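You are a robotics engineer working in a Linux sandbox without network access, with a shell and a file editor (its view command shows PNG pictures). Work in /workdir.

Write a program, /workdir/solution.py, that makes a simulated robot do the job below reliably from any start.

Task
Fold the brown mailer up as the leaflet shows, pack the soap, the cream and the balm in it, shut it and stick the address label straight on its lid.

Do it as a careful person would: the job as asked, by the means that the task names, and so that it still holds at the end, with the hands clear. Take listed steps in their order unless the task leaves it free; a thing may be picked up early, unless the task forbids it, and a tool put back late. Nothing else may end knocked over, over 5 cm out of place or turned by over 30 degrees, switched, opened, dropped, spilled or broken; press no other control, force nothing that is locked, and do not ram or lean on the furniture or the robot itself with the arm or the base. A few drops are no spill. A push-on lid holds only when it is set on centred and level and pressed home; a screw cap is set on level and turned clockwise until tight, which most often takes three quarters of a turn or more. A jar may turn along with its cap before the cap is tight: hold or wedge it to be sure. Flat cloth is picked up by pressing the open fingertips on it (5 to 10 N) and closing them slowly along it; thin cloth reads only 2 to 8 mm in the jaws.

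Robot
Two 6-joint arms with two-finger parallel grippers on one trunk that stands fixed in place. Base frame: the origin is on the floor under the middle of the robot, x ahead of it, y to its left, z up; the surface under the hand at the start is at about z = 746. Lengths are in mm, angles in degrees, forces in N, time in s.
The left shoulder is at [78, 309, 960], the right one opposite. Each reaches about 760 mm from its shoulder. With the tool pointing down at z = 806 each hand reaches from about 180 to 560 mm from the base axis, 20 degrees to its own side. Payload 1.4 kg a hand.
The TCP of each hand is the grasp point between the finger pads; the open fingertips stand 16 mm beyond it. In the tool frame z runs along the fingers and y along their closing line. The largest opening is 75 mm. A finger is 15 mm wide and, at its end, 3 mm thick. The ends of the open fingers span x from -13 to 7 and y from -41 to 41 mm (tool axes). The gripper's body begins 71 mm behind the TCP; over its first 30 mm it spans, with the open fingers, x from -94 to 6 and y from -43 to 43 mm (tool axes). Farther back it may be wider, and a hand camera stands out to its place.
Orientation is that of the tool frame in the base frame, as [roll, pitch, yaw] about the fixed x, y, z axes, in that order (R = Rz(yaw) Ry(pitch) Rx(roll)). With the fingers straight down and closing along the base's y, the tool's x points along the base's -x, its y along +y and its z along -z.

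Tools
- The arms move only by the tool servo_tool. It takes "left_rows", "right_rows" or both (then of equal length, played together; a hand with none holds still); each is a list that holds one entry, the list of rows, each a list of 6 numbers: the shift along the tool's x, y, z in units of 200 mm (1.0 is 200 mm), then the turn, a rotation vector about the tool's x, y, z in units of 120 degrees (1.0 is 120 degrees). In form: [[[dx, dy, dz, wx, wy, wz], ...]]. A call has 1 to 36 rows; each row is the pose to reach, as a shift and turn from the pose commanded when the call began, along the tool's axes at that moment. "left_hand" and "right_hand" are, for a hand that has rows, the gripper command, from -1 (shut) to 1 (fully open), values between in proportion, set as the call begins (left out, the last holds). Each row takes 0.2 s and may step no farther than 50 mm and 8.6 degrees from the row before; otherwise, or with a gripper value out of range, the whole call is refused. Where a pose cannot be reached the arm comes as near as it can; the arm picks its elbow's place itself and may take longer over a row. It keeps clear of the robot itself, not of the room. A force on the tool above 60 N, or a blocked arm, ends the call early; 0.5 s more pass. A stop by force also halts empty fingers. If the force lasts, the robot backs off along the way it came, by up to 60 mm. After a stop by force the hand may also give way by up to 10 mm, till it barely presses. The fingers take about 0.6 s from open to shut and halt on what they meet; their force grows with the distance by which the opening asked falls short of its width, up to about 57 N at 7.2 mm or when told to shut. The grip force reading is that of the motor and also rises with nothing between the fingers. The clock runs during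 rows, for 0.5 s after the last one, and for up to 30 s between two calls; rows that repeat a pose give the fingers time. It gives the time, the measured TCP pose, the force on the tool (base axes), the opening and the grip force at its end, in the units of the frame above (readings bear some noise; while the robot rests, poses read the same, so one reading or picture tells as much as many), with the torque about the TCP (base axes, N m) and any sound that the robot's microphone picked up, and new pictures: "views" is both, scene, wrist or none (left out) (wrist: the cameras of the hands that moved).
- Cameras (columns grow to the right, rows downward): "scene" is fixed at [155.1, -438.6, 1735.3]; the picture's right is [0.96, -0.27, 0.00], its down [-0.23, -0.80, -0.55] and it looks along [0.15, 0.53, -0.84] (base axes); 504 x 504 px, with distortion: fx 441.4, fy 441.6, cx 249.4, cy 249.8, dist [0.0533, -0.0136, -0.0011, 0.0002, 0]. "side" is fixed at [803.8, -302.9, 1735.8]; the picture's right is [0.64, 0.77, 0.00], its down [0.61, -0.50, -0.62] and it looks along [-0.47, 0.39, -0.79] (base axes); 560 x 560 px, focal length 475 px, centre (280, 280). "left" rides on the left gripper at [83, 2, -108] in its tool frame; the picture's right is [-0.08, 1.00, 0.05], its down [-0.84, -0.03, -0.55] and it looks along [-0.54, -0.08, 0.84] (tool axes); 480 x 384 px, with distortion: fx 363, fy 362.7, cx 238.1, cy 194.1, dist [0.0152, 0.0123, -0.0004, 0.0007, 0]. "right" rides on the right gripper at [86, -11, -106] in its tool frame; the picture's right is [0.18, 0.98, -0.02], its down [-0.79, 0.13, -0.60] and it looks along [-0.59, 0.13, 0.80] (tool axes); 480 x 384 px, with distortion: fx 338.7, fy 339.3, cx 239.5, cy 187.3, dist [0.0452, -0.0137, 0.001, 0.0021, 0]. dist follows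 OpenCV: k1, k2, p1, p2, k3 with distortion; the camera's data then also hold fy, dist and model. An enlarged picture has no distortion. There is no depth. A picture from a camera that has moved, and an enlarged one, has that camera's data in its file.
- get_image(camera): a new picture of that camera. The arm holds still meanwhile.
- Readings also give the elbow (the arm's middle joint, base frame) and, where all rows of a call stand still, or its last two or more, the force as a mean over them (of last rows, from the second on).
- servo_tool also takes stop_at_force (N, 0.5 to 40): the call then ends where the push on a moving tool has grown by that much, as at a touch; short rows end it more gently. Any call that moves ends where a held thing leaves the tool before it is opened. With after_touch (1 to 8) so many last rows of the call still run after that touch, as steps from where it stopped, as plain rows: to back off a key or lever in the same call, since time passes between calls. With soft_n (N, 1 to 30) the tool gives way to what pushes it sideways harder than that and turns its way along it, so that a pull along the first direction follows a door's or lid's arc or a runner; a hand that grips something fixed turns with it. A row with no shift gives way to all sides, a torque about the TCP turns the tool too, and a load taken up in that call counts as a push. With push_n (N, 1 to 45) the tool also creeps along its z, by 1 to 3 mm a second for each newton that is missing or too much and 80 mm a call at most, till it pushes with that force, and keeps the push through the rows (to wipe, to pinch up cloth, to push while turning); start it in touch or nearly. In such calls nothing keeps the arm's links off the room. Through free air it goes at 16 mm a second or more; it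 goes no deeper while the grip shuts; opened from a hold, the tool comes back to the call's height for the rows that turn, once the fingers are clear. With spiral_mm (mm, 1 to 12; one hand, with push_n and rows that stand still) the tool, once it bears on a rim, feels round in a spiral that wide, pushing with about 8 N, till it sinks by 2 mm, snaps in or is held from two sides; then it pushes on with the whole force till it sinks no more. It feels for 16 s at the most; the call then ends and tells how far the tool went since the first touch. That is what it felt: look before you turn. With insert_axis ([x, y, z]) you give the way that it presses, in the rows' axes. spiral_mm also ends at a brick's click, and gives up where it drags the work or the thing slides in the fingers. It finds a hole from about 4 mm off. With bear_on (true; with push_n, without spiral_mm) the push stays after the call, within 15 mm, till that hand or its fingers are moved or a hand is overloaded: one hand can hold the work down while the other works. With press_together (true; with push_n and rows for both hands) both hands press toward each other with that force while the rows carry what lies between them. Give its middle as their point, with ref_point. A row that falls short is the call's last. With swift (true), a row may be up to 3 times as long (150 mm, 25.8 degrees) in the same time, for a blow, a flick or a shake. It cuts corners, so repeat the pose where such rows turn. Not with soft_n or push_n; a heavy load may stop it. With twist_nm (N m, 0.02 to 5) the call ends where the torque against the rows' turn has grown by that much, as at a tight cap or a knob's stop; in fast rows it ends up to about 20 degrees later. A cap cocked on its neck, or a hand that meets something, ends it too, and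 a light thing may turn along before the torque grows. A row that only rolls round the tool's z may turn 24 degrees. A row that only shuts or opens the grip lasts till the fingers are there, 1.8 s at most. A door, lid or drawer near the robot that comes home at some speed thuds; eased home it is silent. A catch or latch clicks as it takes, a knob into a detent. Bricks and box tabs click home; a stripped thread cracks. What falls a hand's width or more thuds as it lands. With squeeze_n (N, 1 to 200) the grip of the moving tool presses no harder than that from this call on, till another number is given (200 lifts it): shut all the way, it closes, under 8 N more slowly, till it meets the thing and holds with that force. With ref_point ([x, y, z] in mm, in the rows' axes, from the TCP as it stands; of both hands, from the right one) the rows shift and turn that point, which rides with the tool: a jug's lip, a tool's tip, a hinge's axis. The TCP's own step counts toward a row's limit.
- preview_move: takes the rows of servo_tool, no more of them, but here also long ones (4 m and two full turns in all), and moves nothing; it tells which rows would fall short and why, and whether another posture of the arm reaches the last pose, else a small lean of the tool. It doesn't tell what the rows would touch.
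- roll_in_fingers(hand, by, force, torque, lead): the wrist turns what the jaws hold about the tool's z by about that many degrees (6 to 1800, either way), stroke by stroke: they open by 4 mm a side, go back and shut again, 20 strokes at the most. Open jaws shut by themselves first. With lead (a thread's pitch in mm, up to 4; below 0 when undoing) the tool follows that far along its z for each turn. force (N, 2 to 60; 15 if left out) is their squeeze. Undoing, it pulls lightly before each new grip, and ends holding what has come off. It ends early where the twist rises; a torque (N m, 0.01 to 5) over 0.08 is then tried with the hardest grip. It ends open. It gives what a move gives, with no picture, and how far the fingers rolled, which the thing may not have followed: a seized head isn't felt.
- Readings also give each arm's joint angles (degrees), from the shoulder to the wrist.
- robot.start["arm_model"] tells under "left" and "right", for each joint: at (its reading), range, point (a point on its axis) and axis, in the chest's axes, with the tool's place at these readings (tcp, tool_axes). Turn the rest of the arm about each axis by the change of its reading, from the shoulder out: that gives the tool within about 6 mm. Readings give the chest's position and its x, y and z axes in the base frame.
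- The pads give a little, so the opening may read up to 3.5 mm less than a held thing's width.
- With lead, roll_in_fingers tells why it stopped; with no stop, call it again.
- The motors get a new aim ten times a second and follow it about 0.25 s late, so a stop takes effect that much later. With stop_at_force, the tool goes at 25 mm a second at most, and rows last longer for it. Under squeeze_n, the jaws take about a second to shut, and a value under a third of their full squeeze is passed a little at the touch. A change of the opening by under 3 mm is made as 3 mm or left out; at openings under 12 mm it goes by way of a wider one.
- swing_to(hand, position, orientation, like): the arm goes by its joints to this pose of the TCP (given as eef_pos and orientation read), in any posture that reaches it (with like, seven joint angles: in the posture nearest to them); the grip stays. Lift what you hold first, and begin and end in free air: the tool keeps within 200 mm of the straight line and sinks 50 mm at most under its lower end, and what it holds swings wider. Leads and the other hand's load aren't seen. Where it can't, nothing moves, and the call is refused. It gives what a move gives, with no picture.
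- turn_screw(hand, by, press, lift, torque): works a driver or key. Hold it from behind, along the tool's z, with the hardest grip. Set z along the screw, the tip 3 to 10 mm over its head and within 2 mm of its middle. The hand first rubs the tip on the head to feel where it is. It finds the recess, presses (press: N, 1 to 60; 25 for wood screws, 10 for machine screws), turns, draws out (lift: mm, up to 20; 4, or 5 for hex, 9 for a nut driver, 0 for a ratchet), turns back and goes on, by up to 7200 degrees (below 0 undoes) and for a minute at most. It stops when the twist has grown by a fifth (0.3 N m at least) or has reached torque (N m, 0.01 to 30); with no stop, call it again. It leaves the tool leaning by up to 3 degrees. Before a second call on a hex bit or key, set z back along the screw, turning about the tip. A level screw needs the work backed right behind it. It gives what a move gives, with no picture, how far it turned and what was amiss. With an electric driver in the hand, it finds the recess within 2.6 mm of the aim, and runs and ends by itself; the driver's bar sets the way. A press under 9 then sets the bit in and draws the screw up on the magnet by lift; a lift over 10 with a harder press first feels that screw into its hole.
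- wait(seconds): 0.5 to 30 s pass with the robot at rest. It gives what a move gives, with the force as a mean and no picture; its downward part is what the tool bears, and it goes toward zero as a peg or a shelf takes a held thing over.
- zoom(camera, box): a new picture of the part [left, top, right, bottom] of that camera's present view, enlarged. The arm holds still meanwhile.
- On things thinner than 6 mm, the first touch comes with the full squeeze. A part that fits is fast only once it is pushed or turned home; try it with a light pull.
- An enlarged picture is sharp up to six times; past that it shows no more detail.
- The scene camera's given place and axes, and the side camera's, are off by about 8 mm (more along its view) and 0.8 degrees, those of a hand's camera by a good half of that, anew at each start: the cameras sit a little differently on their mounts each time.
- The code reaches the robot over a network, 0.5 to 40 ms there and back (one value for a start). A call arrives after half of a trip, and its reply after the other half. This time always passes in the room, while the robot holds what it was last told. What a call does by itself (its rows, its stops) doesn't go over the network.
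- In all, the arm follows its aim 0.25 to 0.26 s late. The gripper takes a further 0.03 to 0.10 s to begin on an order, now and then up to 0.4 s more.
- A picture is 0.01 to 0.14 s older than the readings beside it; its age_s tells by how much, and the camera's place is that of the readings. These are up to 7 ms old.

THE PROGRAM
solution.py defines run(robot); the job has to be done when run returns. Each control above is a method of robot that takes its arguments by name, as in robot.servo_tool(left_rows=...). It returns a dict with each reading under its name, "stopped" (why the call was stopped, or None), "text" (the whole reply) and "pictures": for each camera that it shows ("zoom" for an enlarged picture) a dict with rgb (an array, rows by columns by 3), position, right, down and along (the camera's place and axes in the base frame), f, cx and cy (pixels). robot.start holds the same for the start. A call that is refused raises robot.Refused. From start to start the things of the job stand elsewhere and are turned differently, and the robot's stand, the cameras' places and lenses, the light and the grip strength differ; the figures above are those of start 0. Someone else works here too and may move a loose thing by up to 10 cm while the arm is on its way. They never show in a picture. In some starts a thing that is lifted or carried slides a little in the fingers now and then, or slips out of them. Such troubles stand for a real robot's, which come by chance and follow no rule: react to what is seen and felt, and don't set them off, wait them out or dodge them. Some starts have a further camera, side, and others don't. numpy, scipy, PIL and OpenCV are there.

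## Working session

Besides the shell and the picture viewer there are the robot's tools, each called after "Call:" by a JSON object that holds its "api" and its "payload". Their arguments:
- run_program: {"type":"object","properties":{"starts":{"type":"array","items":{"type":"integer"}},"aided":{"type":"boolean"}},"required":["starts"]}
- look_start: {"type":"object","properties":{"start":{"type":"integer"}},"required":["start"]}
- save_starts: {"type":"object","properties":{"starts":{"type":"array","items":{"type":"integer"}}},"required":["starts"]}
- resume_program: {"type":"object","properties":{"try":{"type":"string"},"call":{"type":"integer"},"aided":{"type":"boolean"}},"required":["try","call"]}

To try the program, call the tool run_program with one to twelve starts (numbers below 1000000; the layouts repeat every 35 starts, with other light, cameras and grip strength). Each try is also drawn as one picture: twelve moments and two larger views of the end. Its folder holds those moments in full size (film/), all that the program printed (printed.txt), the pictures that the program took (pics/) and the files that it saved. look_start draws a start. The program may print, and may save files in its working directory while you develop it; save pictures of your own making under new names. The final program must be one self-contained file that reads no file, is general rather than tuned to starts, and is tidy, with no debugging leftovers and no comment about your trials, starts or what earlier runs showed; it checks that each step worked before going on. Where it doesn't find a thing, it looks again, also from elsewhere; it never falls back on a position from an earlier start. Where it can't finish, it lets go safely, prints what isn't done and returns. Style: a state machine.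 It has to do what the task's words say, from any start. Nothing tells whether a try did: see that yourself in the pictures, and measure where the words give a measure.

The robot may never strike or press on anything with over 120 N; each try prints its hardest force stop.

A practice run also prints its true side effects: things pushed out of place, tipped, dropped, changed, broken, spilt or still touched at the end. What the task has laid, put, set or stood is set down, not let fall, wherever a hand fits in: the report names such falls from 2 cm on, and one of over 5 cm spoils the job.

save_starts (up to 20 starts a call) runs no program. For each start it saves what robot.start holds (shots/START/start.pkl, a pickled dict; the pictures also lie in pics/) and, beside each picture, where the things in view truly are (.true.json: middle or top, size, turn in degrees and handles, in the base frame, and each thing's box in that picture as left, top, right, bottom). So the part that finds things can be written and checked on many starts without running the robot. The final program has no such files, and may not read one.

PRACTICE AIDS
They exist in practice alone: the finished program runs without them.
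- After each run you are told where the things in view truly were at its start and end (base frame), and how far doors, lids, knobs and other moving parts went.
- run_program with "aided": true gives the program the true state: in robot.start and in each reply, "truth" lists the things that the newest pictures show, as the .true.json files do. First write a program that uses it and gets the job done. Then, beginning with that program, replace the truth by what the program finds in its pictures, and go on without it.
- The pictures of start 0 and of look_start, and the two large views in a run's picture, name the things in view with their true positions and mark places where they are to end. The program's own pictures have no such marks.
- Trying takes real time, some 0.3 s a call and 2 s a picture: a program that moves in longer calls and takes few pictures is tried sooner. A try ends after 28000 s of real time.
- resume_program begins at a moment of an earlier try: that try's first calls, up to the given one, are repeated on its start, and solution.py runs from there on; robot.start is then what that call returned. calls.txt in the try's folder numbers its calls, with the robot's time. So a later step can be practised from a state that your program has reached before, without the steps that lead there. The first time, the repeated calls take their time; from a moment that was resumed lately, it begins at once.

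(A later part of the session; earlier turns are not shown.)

View /workdir/view/a.png

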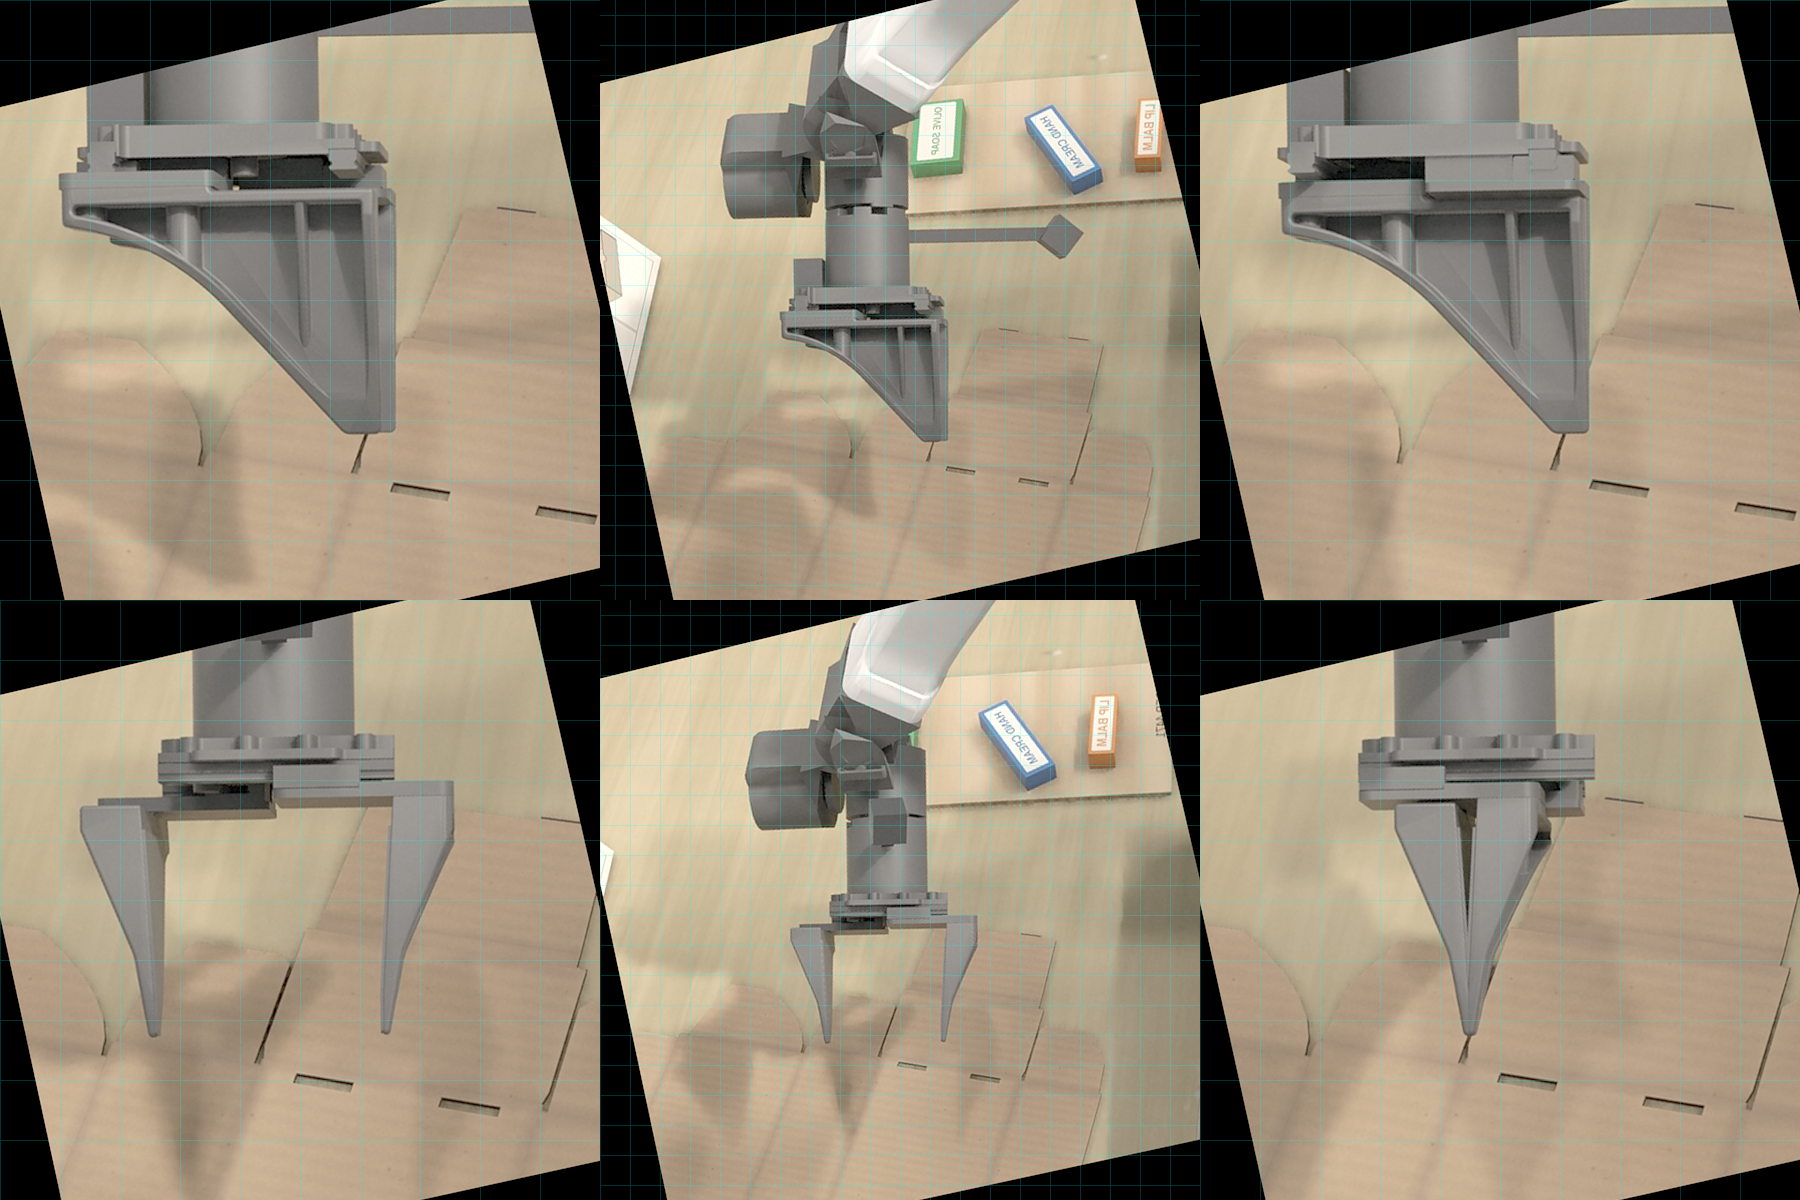

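```bash
cd /workdir
cat > src/b_card.py <<'E'
from a_kin import *  # DEV


# ---------------------------------------------------------------- the mailer's shape
# Mailer frame: origin on the table under the middle of the bottom, x toward the lid,
# y to the left, z up. Lengths are those of the die cut.

THICK = 3.0
MID = THICK / 2
DEPTH, WIDTH, HEIGHT = 56.5, 98.3, 63.0
LID_AT, TUCK_AT, TUCK_END = 119.4, 227.8, 284.4
EAR_AT, EAR_END = 95.0, 147.5
TOP_AT, INNER_AT, INNER_END = 161.4, 168.1, 229.5
WING_AT, WING_END = 86.7, 141.1
SIGN = {"left": 1, "right": -1}


class Panel:
    """A stiff part of the blank. Its rim lists (x, y, cut): cut marks the edge to the next corner."""

    def __init__(self, parent, point, axis, rim, holes=()):
        self.parent, self.point, self.axis = parent, vec(*point, MID), np.array(axis, float)
        self.outline = np.array([c[:2] for c in rim], float)
        places, normals = [], []
        for loop, way in [(rim, 1)] + [(hole, -1) for hole in holes]:
            xy = np.array([c[:2] for c in loop], float)
            nxt = np.roll(xy, -1, 0)
            way *= np.sign((xy[:, 0] * nxt[:, 1] - xy[:, 1] * nxt[:, 0]).sum())
            for a, b, corner in zip(xy, nxt, loop):
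                length = np.linalg.norm(b - a)
                count = max(1, int((length - 3) / 4))
                if corner[2] and length > 4:
                    for s in (np.arange(count) - (count - 1) / 2) * 4 / length + 0.5:
                        places.append([*(a + s * (b - a)), MID])
                        normals.append(way * vec(b[1] - a[1], a[0] - b[0], 0) / length)
        self.places, self.normals = np.reshape(places, (-1, 3)), np.reshape(normals, (-1, 3))
        self.corner = self.outline.min(0) - 2
        self.cover = np.zeros((np.ptp(self.outline, axis=0)[::-1] + 5).astype(int), np.uint8)
        cv2.fillPoly(self.cover, [np.round((self.outline - self.corner) * 8).astype(np.int32)], 1, shift=3)

    def covers(self, xy):
        i = np.clip(np.round(xy - self.corner), 0, np.array(self.cover.shape[::-1]) - 1).astype(int)
        return self.cover[i[..., 1], i[..., 0]] > 0


def die_cut():
    def both(half):
        back = [(x, -y, half[i - 1][2] if i else 0) for i, (x, y, _) in enumerate(half)]
        return half + back[::-1]

    slots = [[(a * 17.7, b * 89.6, 1), (a * 41.3, b * 89.6, 1), (a * 41.3, b * 94.1, 1), (a * 17.7, b * 94.1, 1)]
             for a in (1, -1) for b in (1, -1)]
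    panels = {
        "bottom": Panel(None, (0, 0), EX, both([(-DEPTH, WIDTH, 0), (DEPTH, WIDTH, 0)]), slots),
        "front": Panel("bottom", (-DEPTH, 0), EY, both(
            [(-DEPTH, 95.7, 0), (-119.1, 95.7, 1), (-119.1, 11, 1), (-113.6, 9.5, 1), (-109.6, 5.5, 1),
             (-108.1, 0.1, 1)])),
        "back": Panel("bottom", (DEPTH, 0), -EY, both([(DEPTH, 95.7, 0), (LID_AT, 95.7, 0)])),
        "lid": Panel("back", (LID_AT, 0), -EY, both(
            [(LID_AT, 87.7, 0), (220.7, 87.7, 1), (228.4, 87.7, 1), (228.4, 82.7, 0)])),
        "tuck": Panel("lid", (TUCK_AT, 0), -EY, both(
            [(TUCK_AT, 82.7, 1), (264.4, 82.7, 1), (272.1, 81.2, 1), (278.5, 76.8, 1), (282.9, 70.4, 1),
             (TUCK_END, 62.7, 1)])),
    }
    ear = [(59.4, EAR_AT, 1), (59.4, 144, 1), (62.6, EAR_END, 1), (101.3, EAR_END, 1), (115.1, 122.8, 1),
           (116.9, EAR_AT, 0)]
    for side, s in SIGN.items():
        for name, parent, at, rim in (
            ("outer", "bottom", WIDTH, [(-56.5, WIDTH, 1), (-57.7, 104, 1), (-57.7, 162.2, 0), (57.7, 162.2, 1),
                                        (57.7, 104, 1), (56.5, WIDTH, 0)]),
            ("top", side + " outer", TOP_AT, [(-53.7, TOP_AT, 1), (-53.6, INNER_AT, 0), (53.6, INNER_AT, 1),
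                                              (53.7, TOP_AT, 0)]),
            ("inner", side + " top", INNER_AT, [
                (-53.6, INNER_AT, 1), (-50.7, INNER_END, 1), (-40.5, INNER_END, 0), (-38.5, 232.5, 0),
                (-20.5, 232.5, 0), (-18.5, INNER_END, 1), (18.5, INNER_END, 0), (20.5, 232.5, 0), (38.5, 232.5, 0),
                (40.5, INNER_END, 1), (50.7, INNER_END, 1), (53.6, INNER_AT, 0)]),
            ("front ear", "front", EAR_AT, [(-x, y, cut) for x, y, cut in ear]),
            ("back ear", "back", EAR_AT, ear),
            ("wing", "lid", WING_AT, [(121.4, WING_AT, 1), (123.9, 98, 1), (130.6, 110, 1), (141.2, 122.2, 1),
                                      (153.7, 132.2, 1), (167.9, WING_END, 1), (202.9, WING_END, 1),
                                      (221.2, WING_AT, 0)]),
        ):
            panels[f"{side} {name}"] = Panel(parent, (0, s * at), s * EX, [(x, s * y, cut) for x, y, cut in rim])
    return panels


PANELS = die_cut()


def folded(angles):
    """Pose of each panel in the mailer frame for these fold angles."""
    poses = {}
    for name, p in PANELS.items():
        poses[name] = poses[p.parent] @ hinge(p.point, p.axis, angles.get(name, 0.0)) if p.parent else np.eye(4)
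    return poses


def cut_edges(angles):
    """Points along all cut edges with their outward normals and their panels' normals."""
    poses = folded(angles)
    places = np.vstack([apply(poses[n], p.places) for n, p in PANELS.items()])
    normals = np.vstack([p.normals @ poses[n][:3, :3].T for n, p in PANELS.items()])
    faces = np.vstack([np.tile(poses[n][:3, 2], (len(p.places), 1)) for n, p in PANELS.items()])
    return places, normals, faces


EDGE_OWNER = np.concatenate([[n] * len(p.places) for n, p in PANELS.items()])


def in_sight(angles, places, owners, eye):
    """Which points no other panel hides from the eye."""
    seen = np.ones(len(places), bool)
    for name, t in folded(angles).items():
        back = inv(t)
        a, b = apply(back, places), apply(back, eye)
        s = (MID - a[:, 2]) / (b[2] - a[:, 2] + 1e-9)
        cross = a + s[:, None] * (b - a)
        seen &= ~((s > 0) & (s < 1) & (np.abs(a[:, 2] - MID) > MID + 0.2) & (owners != name)
                  & PANELS[name].covers(cross[:, :2]))
    return seen


# ---------------------------------------------------------------- pictures

class View:
    """A picture with its camera."""

    def __init__(self, picture):
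        self.rgb = np.asarray(picture["rgb"], np.uint8)
        axes = np.c_[picture["right"], picture["down"], picture["along"]]
        self.pose = frame(Rotation.from_matrix(axes).as_matrix(), picture["position"])
        self.f = vec(picture["f"], picture.get("fy", picture["f"]))
        self.centre = vec(picture["cx"], picture["cy"]) - 0.5
        self.dist = np.array(picture.get("dist", np.zeros(5)), float)
        log = np.log(self.rgb.astype(np.float32) + 6)
        self.layers = np.dstack([np.log(self.rgb.astype(np.float32) @ np.float32([0.3, 0.59, 0.11]) + 6),
                                 log[..., 0] - log[..., 1], log[..., 1] - log[..., 2]])
        self.free = np.ones(self.rgb.shape[:2], np.float32)

    def distort(self, xy):
        k1, k2, p1, p2, k3 = self.dist
        x, y = xy[..., 0], xy[..., 1]
        r2 = np.minimum(x * x + y * y, 1.5)
        s = 1 + r2 * (k1 + r2 * (k2 + r2 * k3))
        return np.stack([x * s + 2 * p1 * x * y + p2 * (r2 + 2 * x * x),
                         y * s + p1 * (r2 + 2 * y * y) + 2 * p2 * x * y], -1)

    def project(self, pts, pose):
        c = apply(inv(pose), pts)
        xy = np.clip(c[..., :2] / np.maximum(c[..., 2:], 1e-3), -4, 4)
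        return self.distort(xy) * self.f + self.centre

    def rays(self, px, pose):
        seen = (np.asarray(px, float) - self.centre) / self.f
        xy = seen.copy()
        for _ in range(5):
            xy += seen - self.distort(xy)
        return np.concatenate([xy, np.ones_like(xy[..., :1])], -1) @ pose[:3, :3].T

    def on_plane(self, px, pose, z):
        d = self.rays(px, pose)
        return pose[:3, 3] + d * (z - pose[2, 3]) / d[..., 2:]


def sample(image, px):
    """The image's values at these pixels; zero outside."""
    flat = np.ascontiguousarray(px, np.float32).reshape(-1, px.shape[-2], 2)
    out = cv2.remap(image, flat, None, cv2.INTER_LINEAR, borderMode=cv2.BORDER_CONSTANT)
    return out.reshape(px.shape[:-1] + image.shape[2:])


def plan_grid(low, high, step, z):
    x, y = np.meshgrid(np.arange(low[0], high[0], step), np.arange(low[1], high[1], step))
    return np.dstack([x, y, np.full_like(x, z)])


def placed(x, y, yaw, z=0.0):
    return frame(rot(EZ, yaw), (x, y, z))


def search_blank(view, pose, reach, yaws, step):
    """Best place of the flat blank on the plane z = 0, within reach of the origin, and its score."""
    half = np.ceil((300 + np.asarray(reach)) / step) * step
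    px = view.project(plan_grid(-half, half + 1, step, THICK), pose)
    coarse = max(0.5, 0.4 * step * view.f[0] / np.linalg.norm(pose[:3, 3]))
    valid = cv2.erode((sample(view.free, px) > 0.99).astype(np.float32), np.ones((5, 5)))
    red = cv2.GaussianBlur(sample(cv2.GaussianBlur(view.layers[..., 1], (0, 0), coarse), px), (0, 0), 1.0)
    slope = np.dstack(np.gradient(red)[::-1])
    slope *= (valid / (np.linalg.norm(slope, axis=2) + 0.02))[..., None]
    dark = cv2.morphologyEx(view.layers[..., 0], cv2.MORPH_BLACKHAT, np.ones((7, 7)))
    dark = sample(cv2.GaussianBlur(np.clip(dark - 0.1, 0, 0.4), (0, 0), coarse), px) * valid
    dark = cv2.GaussianBlur(dark, (0, 0), 1.0) - cv2.GaussianBlur(dark, (0, 0), 4.0)
    field = np.dstack([slope, 5 * dark]).astype(np.float32)
    places, normals, _ = cut_edges({})
    size = int(np.ceil(300 / step))
    best = (-1.0, None)
    for yaw in yaws:
        r = rot(EZ, yaw)
        p, n = places @ r.T, normals @ r.T
        facing = (n * unit(pose[:3, 3] - p)).sum(1) > 0.1
        stencil = np.zeros((2 * size + 1, 2 * size + 1, 3), np.float32)
        i = np.round(p[:, :2] / step).astype(int) + size
        np.add.at(stencil, (i[:, 1], i[:, 0]), np.c_[-n[:, :2], facing])
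        _, score, _, at = cv2.minMaxLoc(cv2.matchTemplate(field, stencil, cv2.TM_CCORR))
        if score > best[0]:
            best = (score, placed(*((np.array(at) + size) * step - half), yaw))
    return best[1], best[0]


def profiles(view, px, across, reach):
    """The picture's layers along short lines through px, and whether each line is unobstructed."""
    offsets = np.arange(-reach, reach + 0.1, 0.5)
    line = px[:, None] + offsets[None, :, None] * across[:, None]
    along = across[:, None, ::-1] * vec(1, -1)
    values = sum(sample(view.layers, line + k * along) for k in (-1.5, 0, 1.5)) / 3
    return offsets, values, sample(view.free, line) > 0.99


def peaks(offsets, score, spread):
    """Sub-pixel place and height of the best peak in each row, nearer ones preferred."""
    top = (score >= np.roll(score, 1, 1)) & (score > np.roll(score, -1, 1))
    i = np.argmax(np.where(top, np.minimum(score, 2.5) * np.exp(-0.5 * (offsets / spread) ** 2), 0), 1)
    i = np.clip(i, 1, len(offsets) - 2)
    a, b, c = (score[np.arange(len(i)), i + k] for k in (-1, 0, 1))
    shift = np.clip(0.5 * (a - c) / np.minimum(a - 2 * b + c, -1e-9), -1, 1)
    return offsets[i] + 0.5 * shift, np.where(top[np.arange(len(i)), i] & (np.minimum(a, c) > 0), b, 0)


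def match_edges(view, pose, angles, spread, only=None):
    """Look for the mailer's cut edges near where they should show.

    Returns the edge points used, how far off their panel's middle plane each is taken,
    the search directions, the found pixels and a weight for each.
    """
    places, normals, faces = cut_edges(angles)
    sight = unit(pose[:3, 3] - places)
    side = np.sign((faces * sight).sum(1))
    px = view.project(places, pose)
    along = view.project(places + np.cross(faces, normals), pose) - px
    across = unit(along[:, ::-1] * vec(1, -1) + 1e-9)
    across *= np.sign(((view.project(places + normals, pose) - px) * across).sum(1))[:, None]
    width = np.abs(((view.project(places + THICK * faces, pose) - px) * across).sum(1))
    dark = ((normals * sight).sum(1) > 0) & (width > 0.5)
    lift = np.where(dark, 0, side * MID)
    px = view.project(places + lift[:, None] * faces, pose)
    use = (sample(view.free, px) > 0.99) & in_sight(angles, places, EDGE_OWNER, pose[:3, 3])
    use &= ~crowded(angles, places + 2.6 * normals)
    if only is not None:
        use &= np.isin(EDGE_OWNER, only)
    index = np.flatnonzero(use)
    if not len(index):
        return index, lift[index], across[index], px[index], lift[index]
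    px, across, width, dark = px[index], across[index], width[index], dark[index]
    margin = 0.5 * width.max() + 3
    offsets, values, free = profiles(view, px, across, np.ceil(2.5 * spread + margin))
    light = ndimage.gaussian_filter1d(values[..., 0], 1.2, axis=1)
    rise = np.gradient(light, axis=1)
    rows, cols = np.arange(len(px))[:, None], np.arange(len(offsets))[None]
    k = np.maximum(np.round(width), 2).astype(int)[:, None]
    before, after = -rise[rows, np.maximum(cols - k, 0)], rise[rows, np.minimum(cols + k, cols.max())]
    ridge = np.where(np.minimum(before, after) > 0, np.sqrt(np.abs(before * after)), 0) / 0.04
    step = -ndimage.gaussian_filter1d(values[..., 1], 2.5, axis=1, order=1) / 0.009
    score = np.where(dark[:, None], ridge, step) * ndimage.minimum_filter1d(free, 13, axis=1)
    score[:, np.abs(offsets) > 2.5 * spread + 0.6] = 0
    offset, height = peaks(offsets, score, spread)
    weight = np.clip(height - 0.4, 0, 1) * np.where(dark, 1.0, 0.5)
    return index, lift[index], across, px + offset[:, None] * across, weight


def crowded(angles, points):
    """Which points lie within some panel: an edge so close to another is no clear feature."""
    hit = np.zeros(len(points), bool)
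    for name, t in folded(angles).items():
        p = apply(inv(t), points)
        hit |= (np.abs(p[:, 2] - MID) < MID) & PANELS[name].covers(p[:, :2]) & (EDGE_OWNER != name)
    return hit


def refine(x, sigma, measure, spreads):
    """Robust Gauss-Newton fit. measure(x, spread) gives a residual function and weights."""
    x0, x = np.array(x, float), np.array(x, float)
    prior = 1 / np.asarray(sigma, float) ** 2
    for spread in spreads:
        residual, weight = measure(x, spread)
        r = residual(x)
        jac = np.stack([(residual(x + d) - r) / 0.02 for d in 0.02 * np.eye(len(x))], 1)
        step = np.zeros(len(x))
        for _ in range(6):
            w = weight / (1 + ((r + jac @ step) / (0.4 * spread)) ** 2) / (0.5 * spread) ** 2
            info = jac.T @ (jac * w[:, None])
            step = -np.linalg.solve(info + np.diag(prior), jac.T @ (w * r) + prior * (x - x0))
        x += step
    return x, info, residual(x), weight


def fit_camera(view, pose, angles, sigma, spreads, only=None):
    """The camera's pose in the mailer frame, with its information matrix and the edges' agreement."""
    def measure(x, spread):
        index, lift, across, found, weight = match_edges(view, nudge(pose, x), angles, spread, only)
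        places, _, faces = cut_edges(angles)
        pts = places[index] + lift[:, None] * faces[index]
        return (lambda y: ((view.project(pts, nudge(pose, y)) - found) * across).sum(1)), weight

    x, info, r, weight = refine(np.zeros(6), sigma, measure, spreads)
    good = int(((np.abs(r) < 1.2) & (weight > 0.1)).sum())
    return nudge(pose, x), info, good, good / max(len(r), 1)
E
cat > tools/dev.py <<'E'
import sys; sys.path[:0]=['/workdir/src','/workdir/tools']
import pickle,glob,json,time
from sheet import sheet
from PIL import Image
from b_card import *
np.set_printoptions(precision=2,suppress=True,linewidth=200)
def readpose(r,h): return frame(Rotation.from_euler('xyz',r[h+'_orientation'],degrees=True).as_matrix(),r[h+'_eef_pos'])
def truth_frame(r):
    m=[t for t in r['truth'] if t['name']=='brown mailer'][0]
    return placed(m['centre'][0],m['centre'][1],m['yaw']+90,m['centre'][2]-1.5)
def overlay(view,pose,angles,s=2,spread=1.5,only=None):
    im=cv2.resize(view.rgb,None,fx=s,fy=s,interpolation=cv2.INTER_CUBIC)
    index,lift,across,found,w=match_edges(view,pose,angles,spread,only)
    P,_,F=cut_edges(angles); px=view.project(P[index]+lift[:,None]*F[index],pose)
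    for p,f,ww,a in zip(px,found,w,across):
        ok=ww>.1 and abs((p-f)@a)<1.2
        cv2.circle(im,tuple(int(round(v*16)) for v in (p+.5)*s-.5),20,(0,255,0) if ok else (255,0,0),-1,cv2.LINE_AA,4)
    return im
E
cat > tools/t2.py <<'E'
from dev import *
out={}
for st in (0,6,26):
    L=pickle.load(open(f'runs/005_start{st}/log.pkl','rb'))
    s=L[0][1]; M=truth_frame(s); ims=[]; t0=time.time()
    for cmd,r in L[1:61]:
        for h in HANDS:
            if h in r['pictures']:
                v=View(r['pictures'][h])
                dark=(cv2.GaussianBlur(v.rgb.max(2),(0,0),1)<70).astype(np.uint8); dark=cv2.dilate(cv2.morphologyEx(dark,cv2.MORPH_OPEN,np.ones((9,9))),np.ones((7,7)))
                v.free=(1-dark).astype(np.float32)
                C=inv(M)@v.pose
                D,sc=search_blank(v,C,(45,45),np.arange(-9,9.1,1.5),3)
                C2,info,good,frac=fit_camera(v,inv(D)@C,{},[30,30,30,5,5,5],[8,6,4,3,2,1.5,1.2,1.2])
                out.setdefault((st,h),[]).append(dict(q=np.array(r[h+'_joint angles'])[JOINTS],read=v.pose,tool=readpose(r,h),true=M@C2,M=M,info=info,good=good,frac=frac,cmd=cmd[h],F=r[h+'_contact_force'],Tq=r[h+'_torque']))
                if st==0 and len(ims)<6: ims.append(overlay(v,C2,{},1.4))
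    for h in HANDS: 
        print(st,h,[(d['good'],int(100*d['frac'])) for d in out[st,h]])
    print(time.time()-t0)
    if ims: sheet(ims,3,'view/a.png')
pickle.dump(out,open('view/cal.pkl','wb'))
E
python3 tools/t2.py
```

```text
0 left [(83, 91), (197, 89), (177, 91), (90, 97), (82, 96), (98, 89), (87, 86), (111, 95), (106, 97), (73, 96), (133, 89), (130, 94), (116, 95), (135, 91), (148, 90), (109, 91), (124, 97), (67, 89), (176, 89), (183, 90), (209, 90), (134, 91), (137, 97), (198, 92), (76, 92), (56, 88), (154, 89), (113, 88), (162, 86), (168, 90)]
0 right [(224, 91), (145, 86), (172, 91), (189, 86), (166, 92), (134, 91), (187, 88), (131, 89), (127, 94), (145, 88), (143, 91), (255, 93), (215, 91), (207, 89), (195, 95), (212, 94), (128, 92), (136, 85), (158, 83), (103, 85), (138, 90), (117, 93), (110, 96), (163, 97), (226, 86), (180, 94), (185, 95), (199, 93), (157, 96)]
7.830119609832764
6 left [(138, 79), (109, 77), (76, 87), (54, 68), (64, 84), (110, 86), (118, 77), (85, 77), (104, 73), (62, 84), (51, 62), (104, 84), (106, 71), (136, 87), (99, 79), (53, 79), (121, 87), (37, 44), (151, 79), (140, 77), (149, 83), (61, 63), (62, 63), (82, 75), (106, 84), (62, 82), (114, 85), (109, 88), (92, 90), (136, 86)]
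6 right [(239, 89), (180, 84), (175, 92), (191, 89), (132, 88), (121, 88), (112, 86), (107, 90), (109, 81), (134, 83), (207, 86), (146, 83), (173, 86), (161, 84), (138, 89), (79, 74), (102, 84), (179, 86), (136, 76), (159, 85), (137, 81), (129, 86), (114, 87), (160, 91), (135, 90), (180, 84), (166, 91), (144, 93), (172, 79)]
7.813512086868286
26 left [(121, 85), (145, 86), (153, 91), (94, 91), (80, 80), (115, 93), (94, 87), (44, 78), (111, 82), (163, 88), (128, 94), (142, 94), (49, 44), (104, 96), (121, 89), (159, 90), (169, 90), (171, 90), (122, 85), (112, 94), (220, 91), (59, 80), (136, 88), (127, 86), (178, 86), (156, 86), (219, 89), (183, 83), (92, 90), (158, 81)]
26 right [(95, 61), (124, 91), (177, 91), (121, 93), (137, 93), (94, 91), (72, 80), (177, 93), (145, 97), (115, 94), (132, 86), (200, 91), (167, 89), (153, 87), (140, 85), (142, 88), (80, 76), (141, 94), (54, 88), (107, 86), (32, 88), (88, 82), (124, 86), (86, 96), (102, 88), (141, 91), (115, 86), (210, 89), (130, 84)]
7.8418052196502686
```

View /workdir/view/a.png

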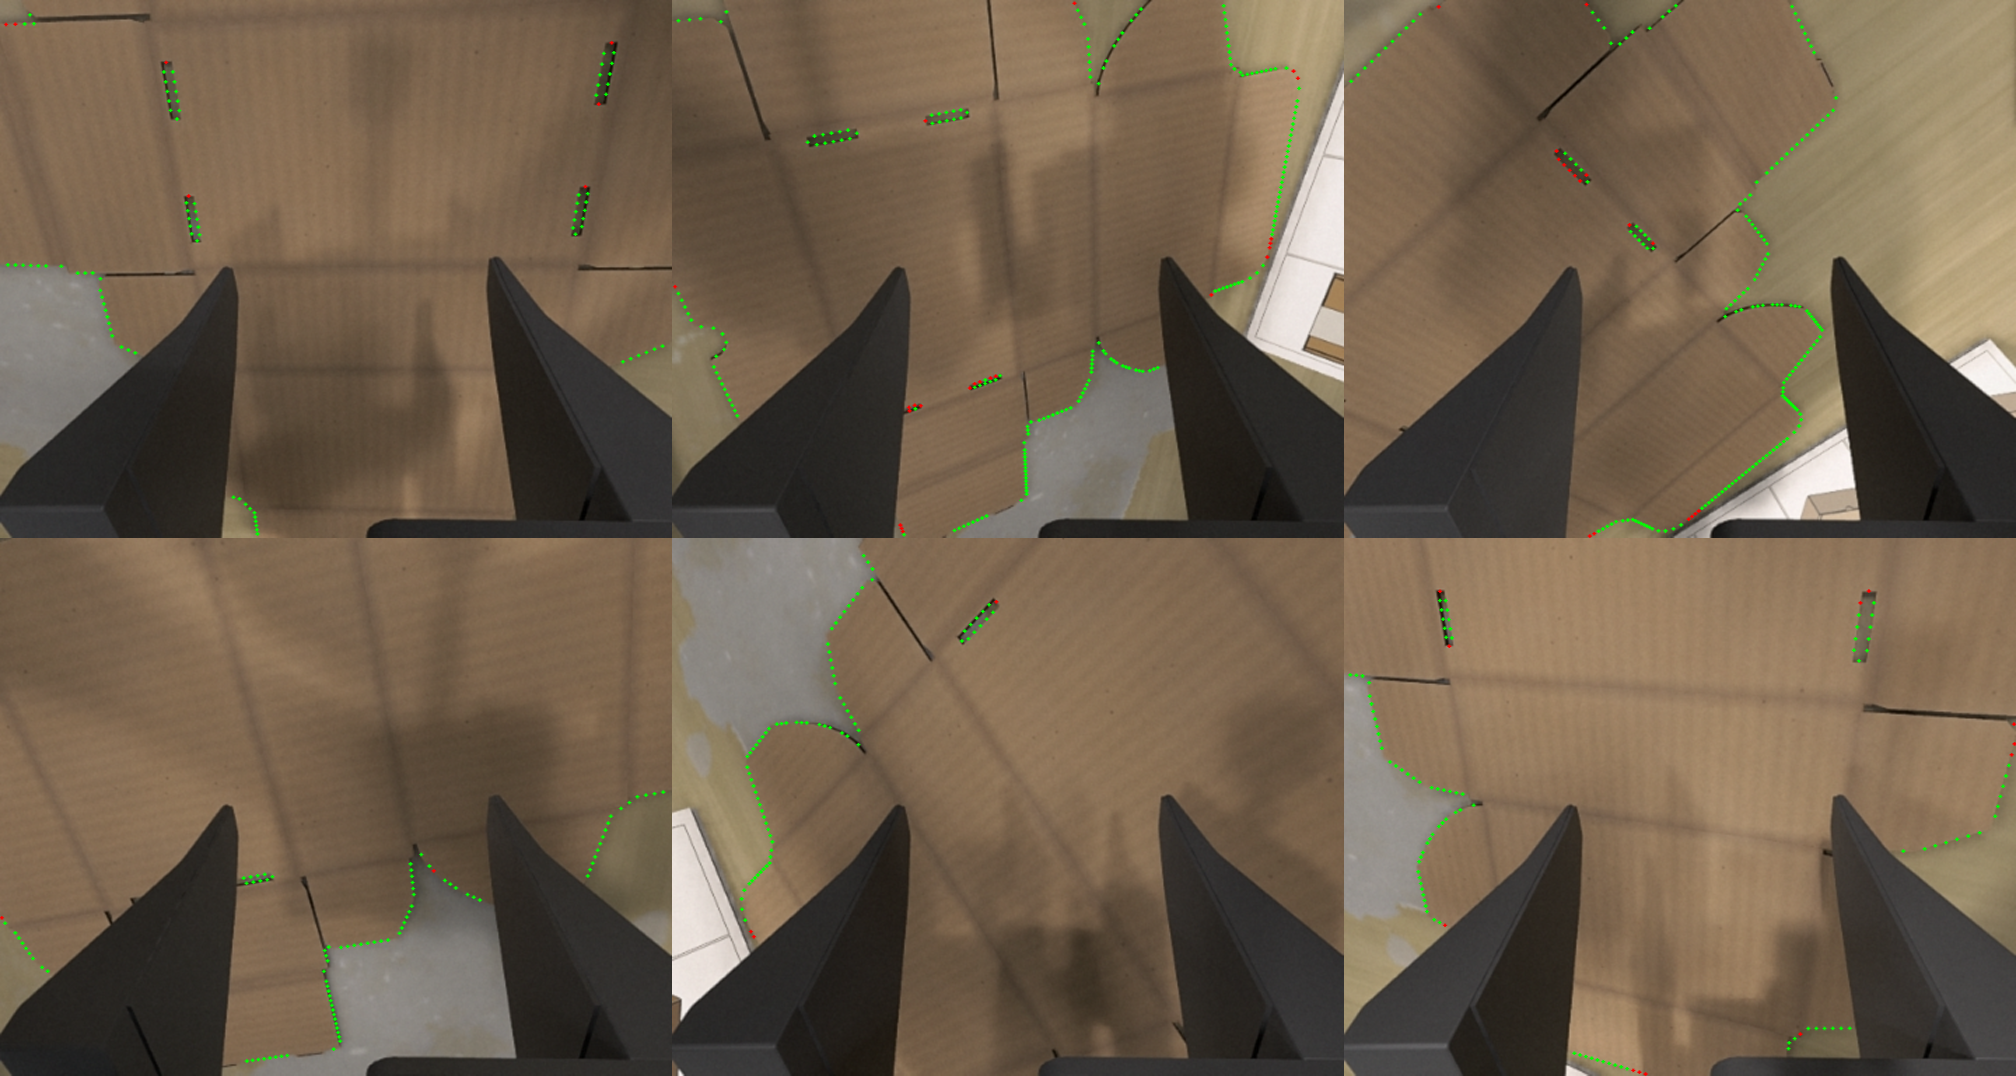

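```bash
cd /workdir; cat > tools/t3.py <<'E'
from dev import *
out=pickle.load(open('view/cal.pkl','rb'))
def grav(c,q):
    T,P,A=c.links(q)
    # point masses after each joint
    m=[(1,(P[1]+P[2])/2,1.47),(2,(P[2]+P[3])/2,0.98),(3,P[4],0.47),(4,P[5],0.4),(5,apply(T,[-44,0,-90]),0.7)]
    return np.array([sum(A[j]@np.cross(p-P[j],vec(0,0,-9.81*w))/1000 for k,p,w in m if k>=j) for j in range(6)])
for st in (0,6,26):
    s=pickle.load(open(f'shots/{st}/start.pkl','rb'))
    ch={h:Chain(s,h) for h in HANDS}
    D=[]
    for k,h in enumerate(HANDS):
        qp=ch[h].at
        for d in out[st,h]:
            d['dir']=np.sign(d['q']-qp); qp=d['q']; d['g']=grav(ch[h],d['q']); d['k']=k; d['c']=ch[h]; d['T0']=inv(ch[h].links(d['q'])[0])
            if d['frac']>.75 and d['good']>70: 
                d['L']=np.linalg.cholesky(np.linalg.inv(4*np.linalg.inv(d['info'])+np.diag([.3,.3,.3,.05,.05,.05])**2)).T; D.append(d)
    def pred(x,d):
        y=x[4:].reshape(2,-1)[d['k']]
        dq=y[:6]+y[12:18]*d['g']+y[18:24]*d['dir']+y[24:30]*np.tanh(d['g']/.1)+y[30:36]*(d['q']-[0,40,80,50,90,0])/100
        C=frame(rotvec(y[39:42]),y[36:39]+d['c'].points[0])@frame(p=-d['c'].points[0])@d['c'].links(d['q']+dq)[0]@d['T0']@d['read']@frame(rotvec(y[9:12]),y[6:9])
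        return inv(d['M']@placed(*x[:4]))@C
    for name,sg in [('off',(0,0,0,0,0)),('+grav',(1,0,0,0,0)),('+dir',(1,1,0,0,0)),('+gsign',(1,0,1,0,0)),('+scale',(1,0,0,1,0)),('+base',(1,0,0,0,1)),('all',(1,1,1,1,1))]:
        sig=np.r_[.5,.5,.4,.4,np.tile(np.r_[[3]*6,[4]*3,[.5]*3,[sg[0]]*6,[sg[1]]*6,[sg[2]]*6,[2*sg[3]]*6,[3*sg[4]]*3,[sg[4]]*3],2)]
        act=sig>0
        def full(z): x=np.zeros(len(sig)); x[act]=z; return x
        def res(z):
            x=full(z)
            return np.r_[np.concatenate([d['L']@gap(inv(d['M'])@d['true'],pred(x,d)) for d in D]),z/sig[act]]
        o=least_squares(res,np.zeros(act.sum()),loss='soft_l1',f_scale=2,max_nfev=8); x=full(o.x)
        E=np.array([gap(inv(d['M'])@d['true']@inv(d['read'])@d['tool'],pred(x,d)@inv(d['read'])@d['tool']) for d in D])
        print(st,name,'cost %.0f'%o.cost,len(D),E.std(0))
        if name in('off','all'):
            print('   ',x[:4])
            for y in x[4:].reshape(2,-1): print('   ',*(y.reshape(-1,6)[:2 if name=='off' else 9]))
E
python3 tools/t3.py
```

```text
0 off cost 405 57 [0.89 0.92 0.85 0.15 0.22 0.19]
    [-2.49  4.47  1.41 -0.93]
    [-1.63 -0.11  0.81  0.82 -1.23  1.79] [ 4.08  1.33 -4.81  0.26  0.16 -0.17]
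    [ 1.58 -0.14  0.46 -1.71  2.42 -0.73] [ 4.89 -1.2  -5.01  0.01  0.27 -0.06]
0 +grav cost 1072 57 [1.69 1.86 3.29 0.26 0.39 0.18]
0 +dir cost 2029 57 [4.4  2.67 2.41 0.42 1.39 0.31]
0 +gsign cost 1251 57 [2.91 2.26 1.55 0.27 0.86 0.23]
0 +scale cost 1255 57 [3.18 2.24 1.64 0.32 0.87 0.23]
0 +base cost 737 57 [1.61 1.96 1.59 0.3  0.36 0.19]
0 all cost 581 57 [1.36 1.81 1.34 0.27 0.32 0.16]
    [ 0.23  0.05  1.   -0.13]
    [-0.64 -0.06  0.01  0.99 -0.94  0.61] [ 0.31  0.13 -0.23  0.28  0.89 -0.98] [-0.    0.04 -0.03  0.37 -0.05  0.  ] [-0.12 -0.19 -0.12 -0.05  0.   -0.1 ] [-0.   -0.06  0.01  0.36  0.12  0.  ] [-0.13  0.07 -0.06 -0.07  0.05 -0.06] [ 0.12  0.01  0.22 -0.49 -0.15  0.64]
    [ 0.56 -0.43  0.05 -1.05  1.89  0.03] [ 0.38 -0.45 -0.37  0.17  0.87 -0.18] [-0.    0.01  0.23 -0.25  0.15 -0.  ] [-0.14  0.04  0.03 -0.16 -0.01 -0.03] [-0.   -0.43  0.05 -0.45  0.18 -0.  ] [ 0.18  0.45 -0.15 -0.16 -0.14 -0.03] [-0.34 -0.1  -0.09 -0.3  -1.01  0.56]
6 off cost 426 47 [1.58 1.45 1.17 0.18 0.22 0.18]
    [ 1.45  2.09  0.16 -0.05]
    [ 0.61  0.57 -0.64  0.21  2.7   0.72] [-0.    1.69  2.   -0.64  0.11  0.25]
    [ 0.3  -1.06  1.62 -2.5  -0.81 -1.22] [ 0.42 -1.39 -2.89 -0.38  0.87 -0.78]
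6 +grav cost 1672 47 [2.54 2.27 3.16 0.5  0.42 0.22]
6 +dir cost 1600 47 [2.26 2.24 3.1  0.55 0.43 0.21]
6 +gsign cost 1384 47 [2.59 2.28 2.66 0.39 0.41 0.22]
6 +scale cost 1667 47 [2.54 2.26 3.12 0.5  0.42 0.22]
6 +base cost 1324 47 [2.72 2.18 2.66 0.29 0.44 0.21]
6 all cost 1536 47 [2.26 2.18 3.   0.43 0.5  0.22]
    [ 0.02  0.05 -0.27  0.03]
    [ 0.01  0.06 -0.04 -0.04  0.6  -0.11] [ 0.04  0.05  0.05 -0.19  0.34  0.36] [-0.    0.08 -0.24  0.01  0.09  0.  ] [-0.18 -0.21  0.09 -0.17 -0.06 -0.09] [ 0.    0.06 -0.04  0.    0.21  0.  ] [ 0.   -0.04  0.06 -0.03 -0.09  0.04] [ 0.03 -0.   -0.01  0.48 -0.1  -0.01]
    [ 0.28 -0.09 -0.01 -0.24 -0.3  -0.61] [ 0.07 -0.05 -0.05 -0.16  0.74 -0.38] [-0.   -0.1   0.14 -0.09  0.04  0.  ] [-0.07  0.07  0.03 -0.12 -0.01  0.04] [-0.   -0.09 -0.01 -0.18  0.14  0.  ] [ 0.13  0.05 -0.07  0.02 -0.04 -0.06] [-0.04 -0.05 -0.02 -0.04 -0.14  0.28]
26 off cost 769 53 [1.36 2.12 1.41 0.38 0.38 0.3 ]
    [ 0.25 -0.73 -0.86  0.32]
    [ 0.72 -0.24  0.77 -2.57  0.99  0.51] [ 0.71 -0.04  0.16 -0.74  1.33 -1.62]
    [-1.45  0.39  0.25  0.79 -1.09  1.42] [ 1.12 -0.22  0.43  0.35  0.72 -0.58]
26 +grav cost 2940 53 [5.05 3.42 4.19 0.58 1.16 0.95]
26 +dir cost 2845 53 [5.03 3.07 4.15 0.59 1.19 0.95]
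26 +gsign cost 2875 53 [5.05 3.31 4.12 0.55 1.15 0.96]
26 +scale cost 2893 53 [5.01 3.34 4.18 0.58 1.16 0.94]
26 +base cost 1070 53 [1.79 2.28 2.3  0.55 0.69 0.33]
26 all cost 2613 53 [4.99 3.02 4.14 0.49 1.15 0.85]
    [-0.   -0.   -0.14  0.01]
    [-0.23 -0.01 -0.03 -0.12  0.08  0.35] [ 0.05  0.    0.01 -0.14  0.4  -0.3 ] [ 0.    0.05 -0.29 -0.04  0.04 -0.  ] [-0.04  0.01  0.01 -0.03 -0.09  0.09] [ 0.   -0.01 -0.03 -0.13  0.13 -0.  ] [-0.05  0.03 -0.   -0.02 -0.03  0.03] [-0.02 -0.   -0.01 -0.05  0.03  0.23]
    [-0.32  0.03  0.01  0.07 -0.25  0.22] [ 0.05 -0.    0.    0.05  0.18  0.29] [ 0.    0.03  0.13  0.06 -0.04 -0.  ] [-0.14 -0.06  0.07 -0.09  0.08 -0.02] [ 0.    0.03  0.01  0.09 -0.11 -0.  ] [-0.14 -0.03  0.02 -0.01  0.04 -0.01] [ 0.02  0.01  0.    0.1   0.09 -0.32]
```

```bash
cd /workdir; python3 - <<'E'
s=open('tools/t3.py').read()
s=s.replace("o=least_squares(res,np.zeros(act.sum()),loss='soft_l1',f_scale=2,max_nfev=8); x=full(o.x)",
"""z=np.zeros(act.sum())
        for it in range(3):
            r=res(z); J=np.stack([(res(z+e)-r)/.01 for e in .01*np.eye(len(z))],1); stp=0*z; w=np.ones(len(r))
            for k in range(8):
                stp=-np.linalg.solve(J.T@(J*w[:,None]),J.T@(w*r)); e=((r+J@stp)[:6*len(D)].reshape(-1,6)**2).mean(1); w[:6*len(D)]=np.repeat(1/(1+e/4),6)
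            z+=stp
        x=full(z)""").replace("'cost %.0f'%o.cost","'cost %.2f'%np.median(e)").replace("E.std(0)","1.48*np.median(np.abs(E),0)").replace("('off','all'):","('all',):")
open('tools/t3.py','w').write(s)
E
python3 tools/t3.py
```

```text
0 off cost 2.26 57 [0.73 1.09 0.85 0.16 0.2  0.19]
0 +grav cost 1.56 57 [0.78 0.72 0.75 0.15 0.16 0.2 ]
0 +dir cost 0.93 57 [0.55 0.56 0.72 0.13 0.19 0.11]
0 +gsign cost 1.61 57 [0.64 0.73 0.72 0.13 0.15 0.2 ]
0 +scale cost 1.30 57 [0.64 0.64 0.69 0.16 0.17 0.15]
0 +base cost 1.16 57 [0.73 0.59 0.6  0.19 0.14 0.19]
0 all cost 0.29 57 [0.49 0.4  0.53 0.11 0.14 0.07]
    [-0.09 -0.01  0.69 -0.03]
    [-0.65  1.42 -0.2   1.13 -1.41  1.95] [ 4.15  1.07 -4.55  0.25  0.2  -0.15] [ 0.   -0.05  0.11  0.14  0.09  0.  ] [-0.12 -0.04  0.   -0.01 -0.01 -0.02] [ 0.    0.16 -0.02  0.14  0.16  0.01] [-0.14  0.54 -0.51 -0.72 -0.36 -0.09] [ 5.55  1.29 -0.71 -0.22 -1.1   0.07]
    [ 0.9   0.24  0.62 -2.71  2.2  -0.63] [ 4.56 -1.13 -4.16  0.02  0.28  0.03] [ 0.    0.02  0.03  0.42 -0.3  -0.  ] [-0.12 -0.02 -0.   -0.01 -0.04 -0.03] [ 0.    0.03  0.07  0.24  0.07 -0.04] [-0.17 -0.07 -0.2   0.16 -0.77  0.  ] [-2.25 -0.4   2.57  0.27 -0.73  0.1 ]
6 off cost 2.20 47 [0.94 1.01 0.83 0.14 0.17 0.2 ]
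6 +grav cost 1.73 47 [1.01 1.11 0.73 0.16 0.18 0.18]
6 +dir cost 0.78 47 [0.77 0.66 0.84 0.16 0.15 0.13]
6 +gsign cost 1.52 47 [0.99 1.09 0.78 0.17 0.16 0.18]
6 +scale cost 1.31 47 [0.83 0.83 0.7  0.18 0.15 0.19]
6 +base cost 1.22 47 [0.77 0.71 0.59 0.16 0.14 0.18]
6 all cost 0.28 47 [0.56 0.34 0.64 0.1  0.11 0.08]
    [0.12 0.11 0.08 0.02]
    [ 0.53 -0.15  1.17 -0.81  2.32  0.54] [-0.14  2.94  5.23 -0.48  0.18  0.16] [ 0.    0.09 -0.11  0.62  0.33  0.  ] [-0.12 -0.    0.04 -0.01 -0.   -0.04] [ 0.   -0.02  0.13  0.31  0.17  0.  ] [-0.32 -1.12 -0.6   0.3  -0.09  0.01] [ 1.41 -3.1  -1.49 -0.22 -1.35 -0.06]
    [ 0.1   0.67 -0.19 -2.51 -0.96 -2.26] [ 2.9  -0.8  -5.49 -0.29  0.26  0.02] [ 0.   -0.04  0.11  0.27 -0.07  0.01] [-0.12 -0.02 -0.   -0.01 -0.02 -0.01] [ 0.    0.07 -0.02  0.15  0.14  0.05] [-0.28  0.58 -0.39  0.   -0.13 -0.02] [-5.19 -1.43  0.4   0.   -0.43  0.01]
26 off cost 3.21 53 [1.21 1.08 0.79 0.23 0.15 0.17]
26 +grav cost 2.51 53 [1.18 0.78 0.79 0.25 0.13 0.17]
26 +dir cost 1.53 53 [1.02 0.97 0.77 0.19 0.15 0.11]
26 +gsign cost 2.51 53 [1.05 0.8  0.79 0.25 0.15 0.2 ]
26 +scale cost 2.09 53 [0.87 1.02 0.78 0.21 0.15 0.2 ]
26 +base cost 1.21 53 [0.76 0.63 0.69 0.21 0.16 0.17]
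26 all cost 0.29 53 [0.53 0.47 0.63 0.11 0.17 0.08]
    [ 0.05 -0.1  -0.53 -0.04]
    [ 0.52  0.75  1.06 -3.67  0.83  2.44] [ 6.39  1.3   4.1  -0.35 -0.06 -0.42] [ 0.   -0.02  0.    0.13  0.09  0.  ] [-0.15 -0.03 -0.01 -0.01 -0.03 -0.02] [0.   0.08 0.12 0.09 0.19 0.02] [-0.09 -0.13 -0.89 -0.67 -0.02 -0.08] [-6.06  1.91  1.15 -0.22 -1.15 -0.06]
    [-0.97  1.37  0.35  0.24 -1.65  0.94] [ 4.46 -1.5   1.21  0.08 -0.08 -0.21] [ 0.   -0.04  0.07  0.64  0.08  0.  ] [-0.14 -0.01  0.01  0.01 -0.03  0.  ] [0.   0.15 0.04 0.2  0.1  0.05] [-0.29  0.24 -0.22  0.61 -0.16  0.02] [ 3.59  1.21  1.36 -0.02 -1.16 -0.11]
```

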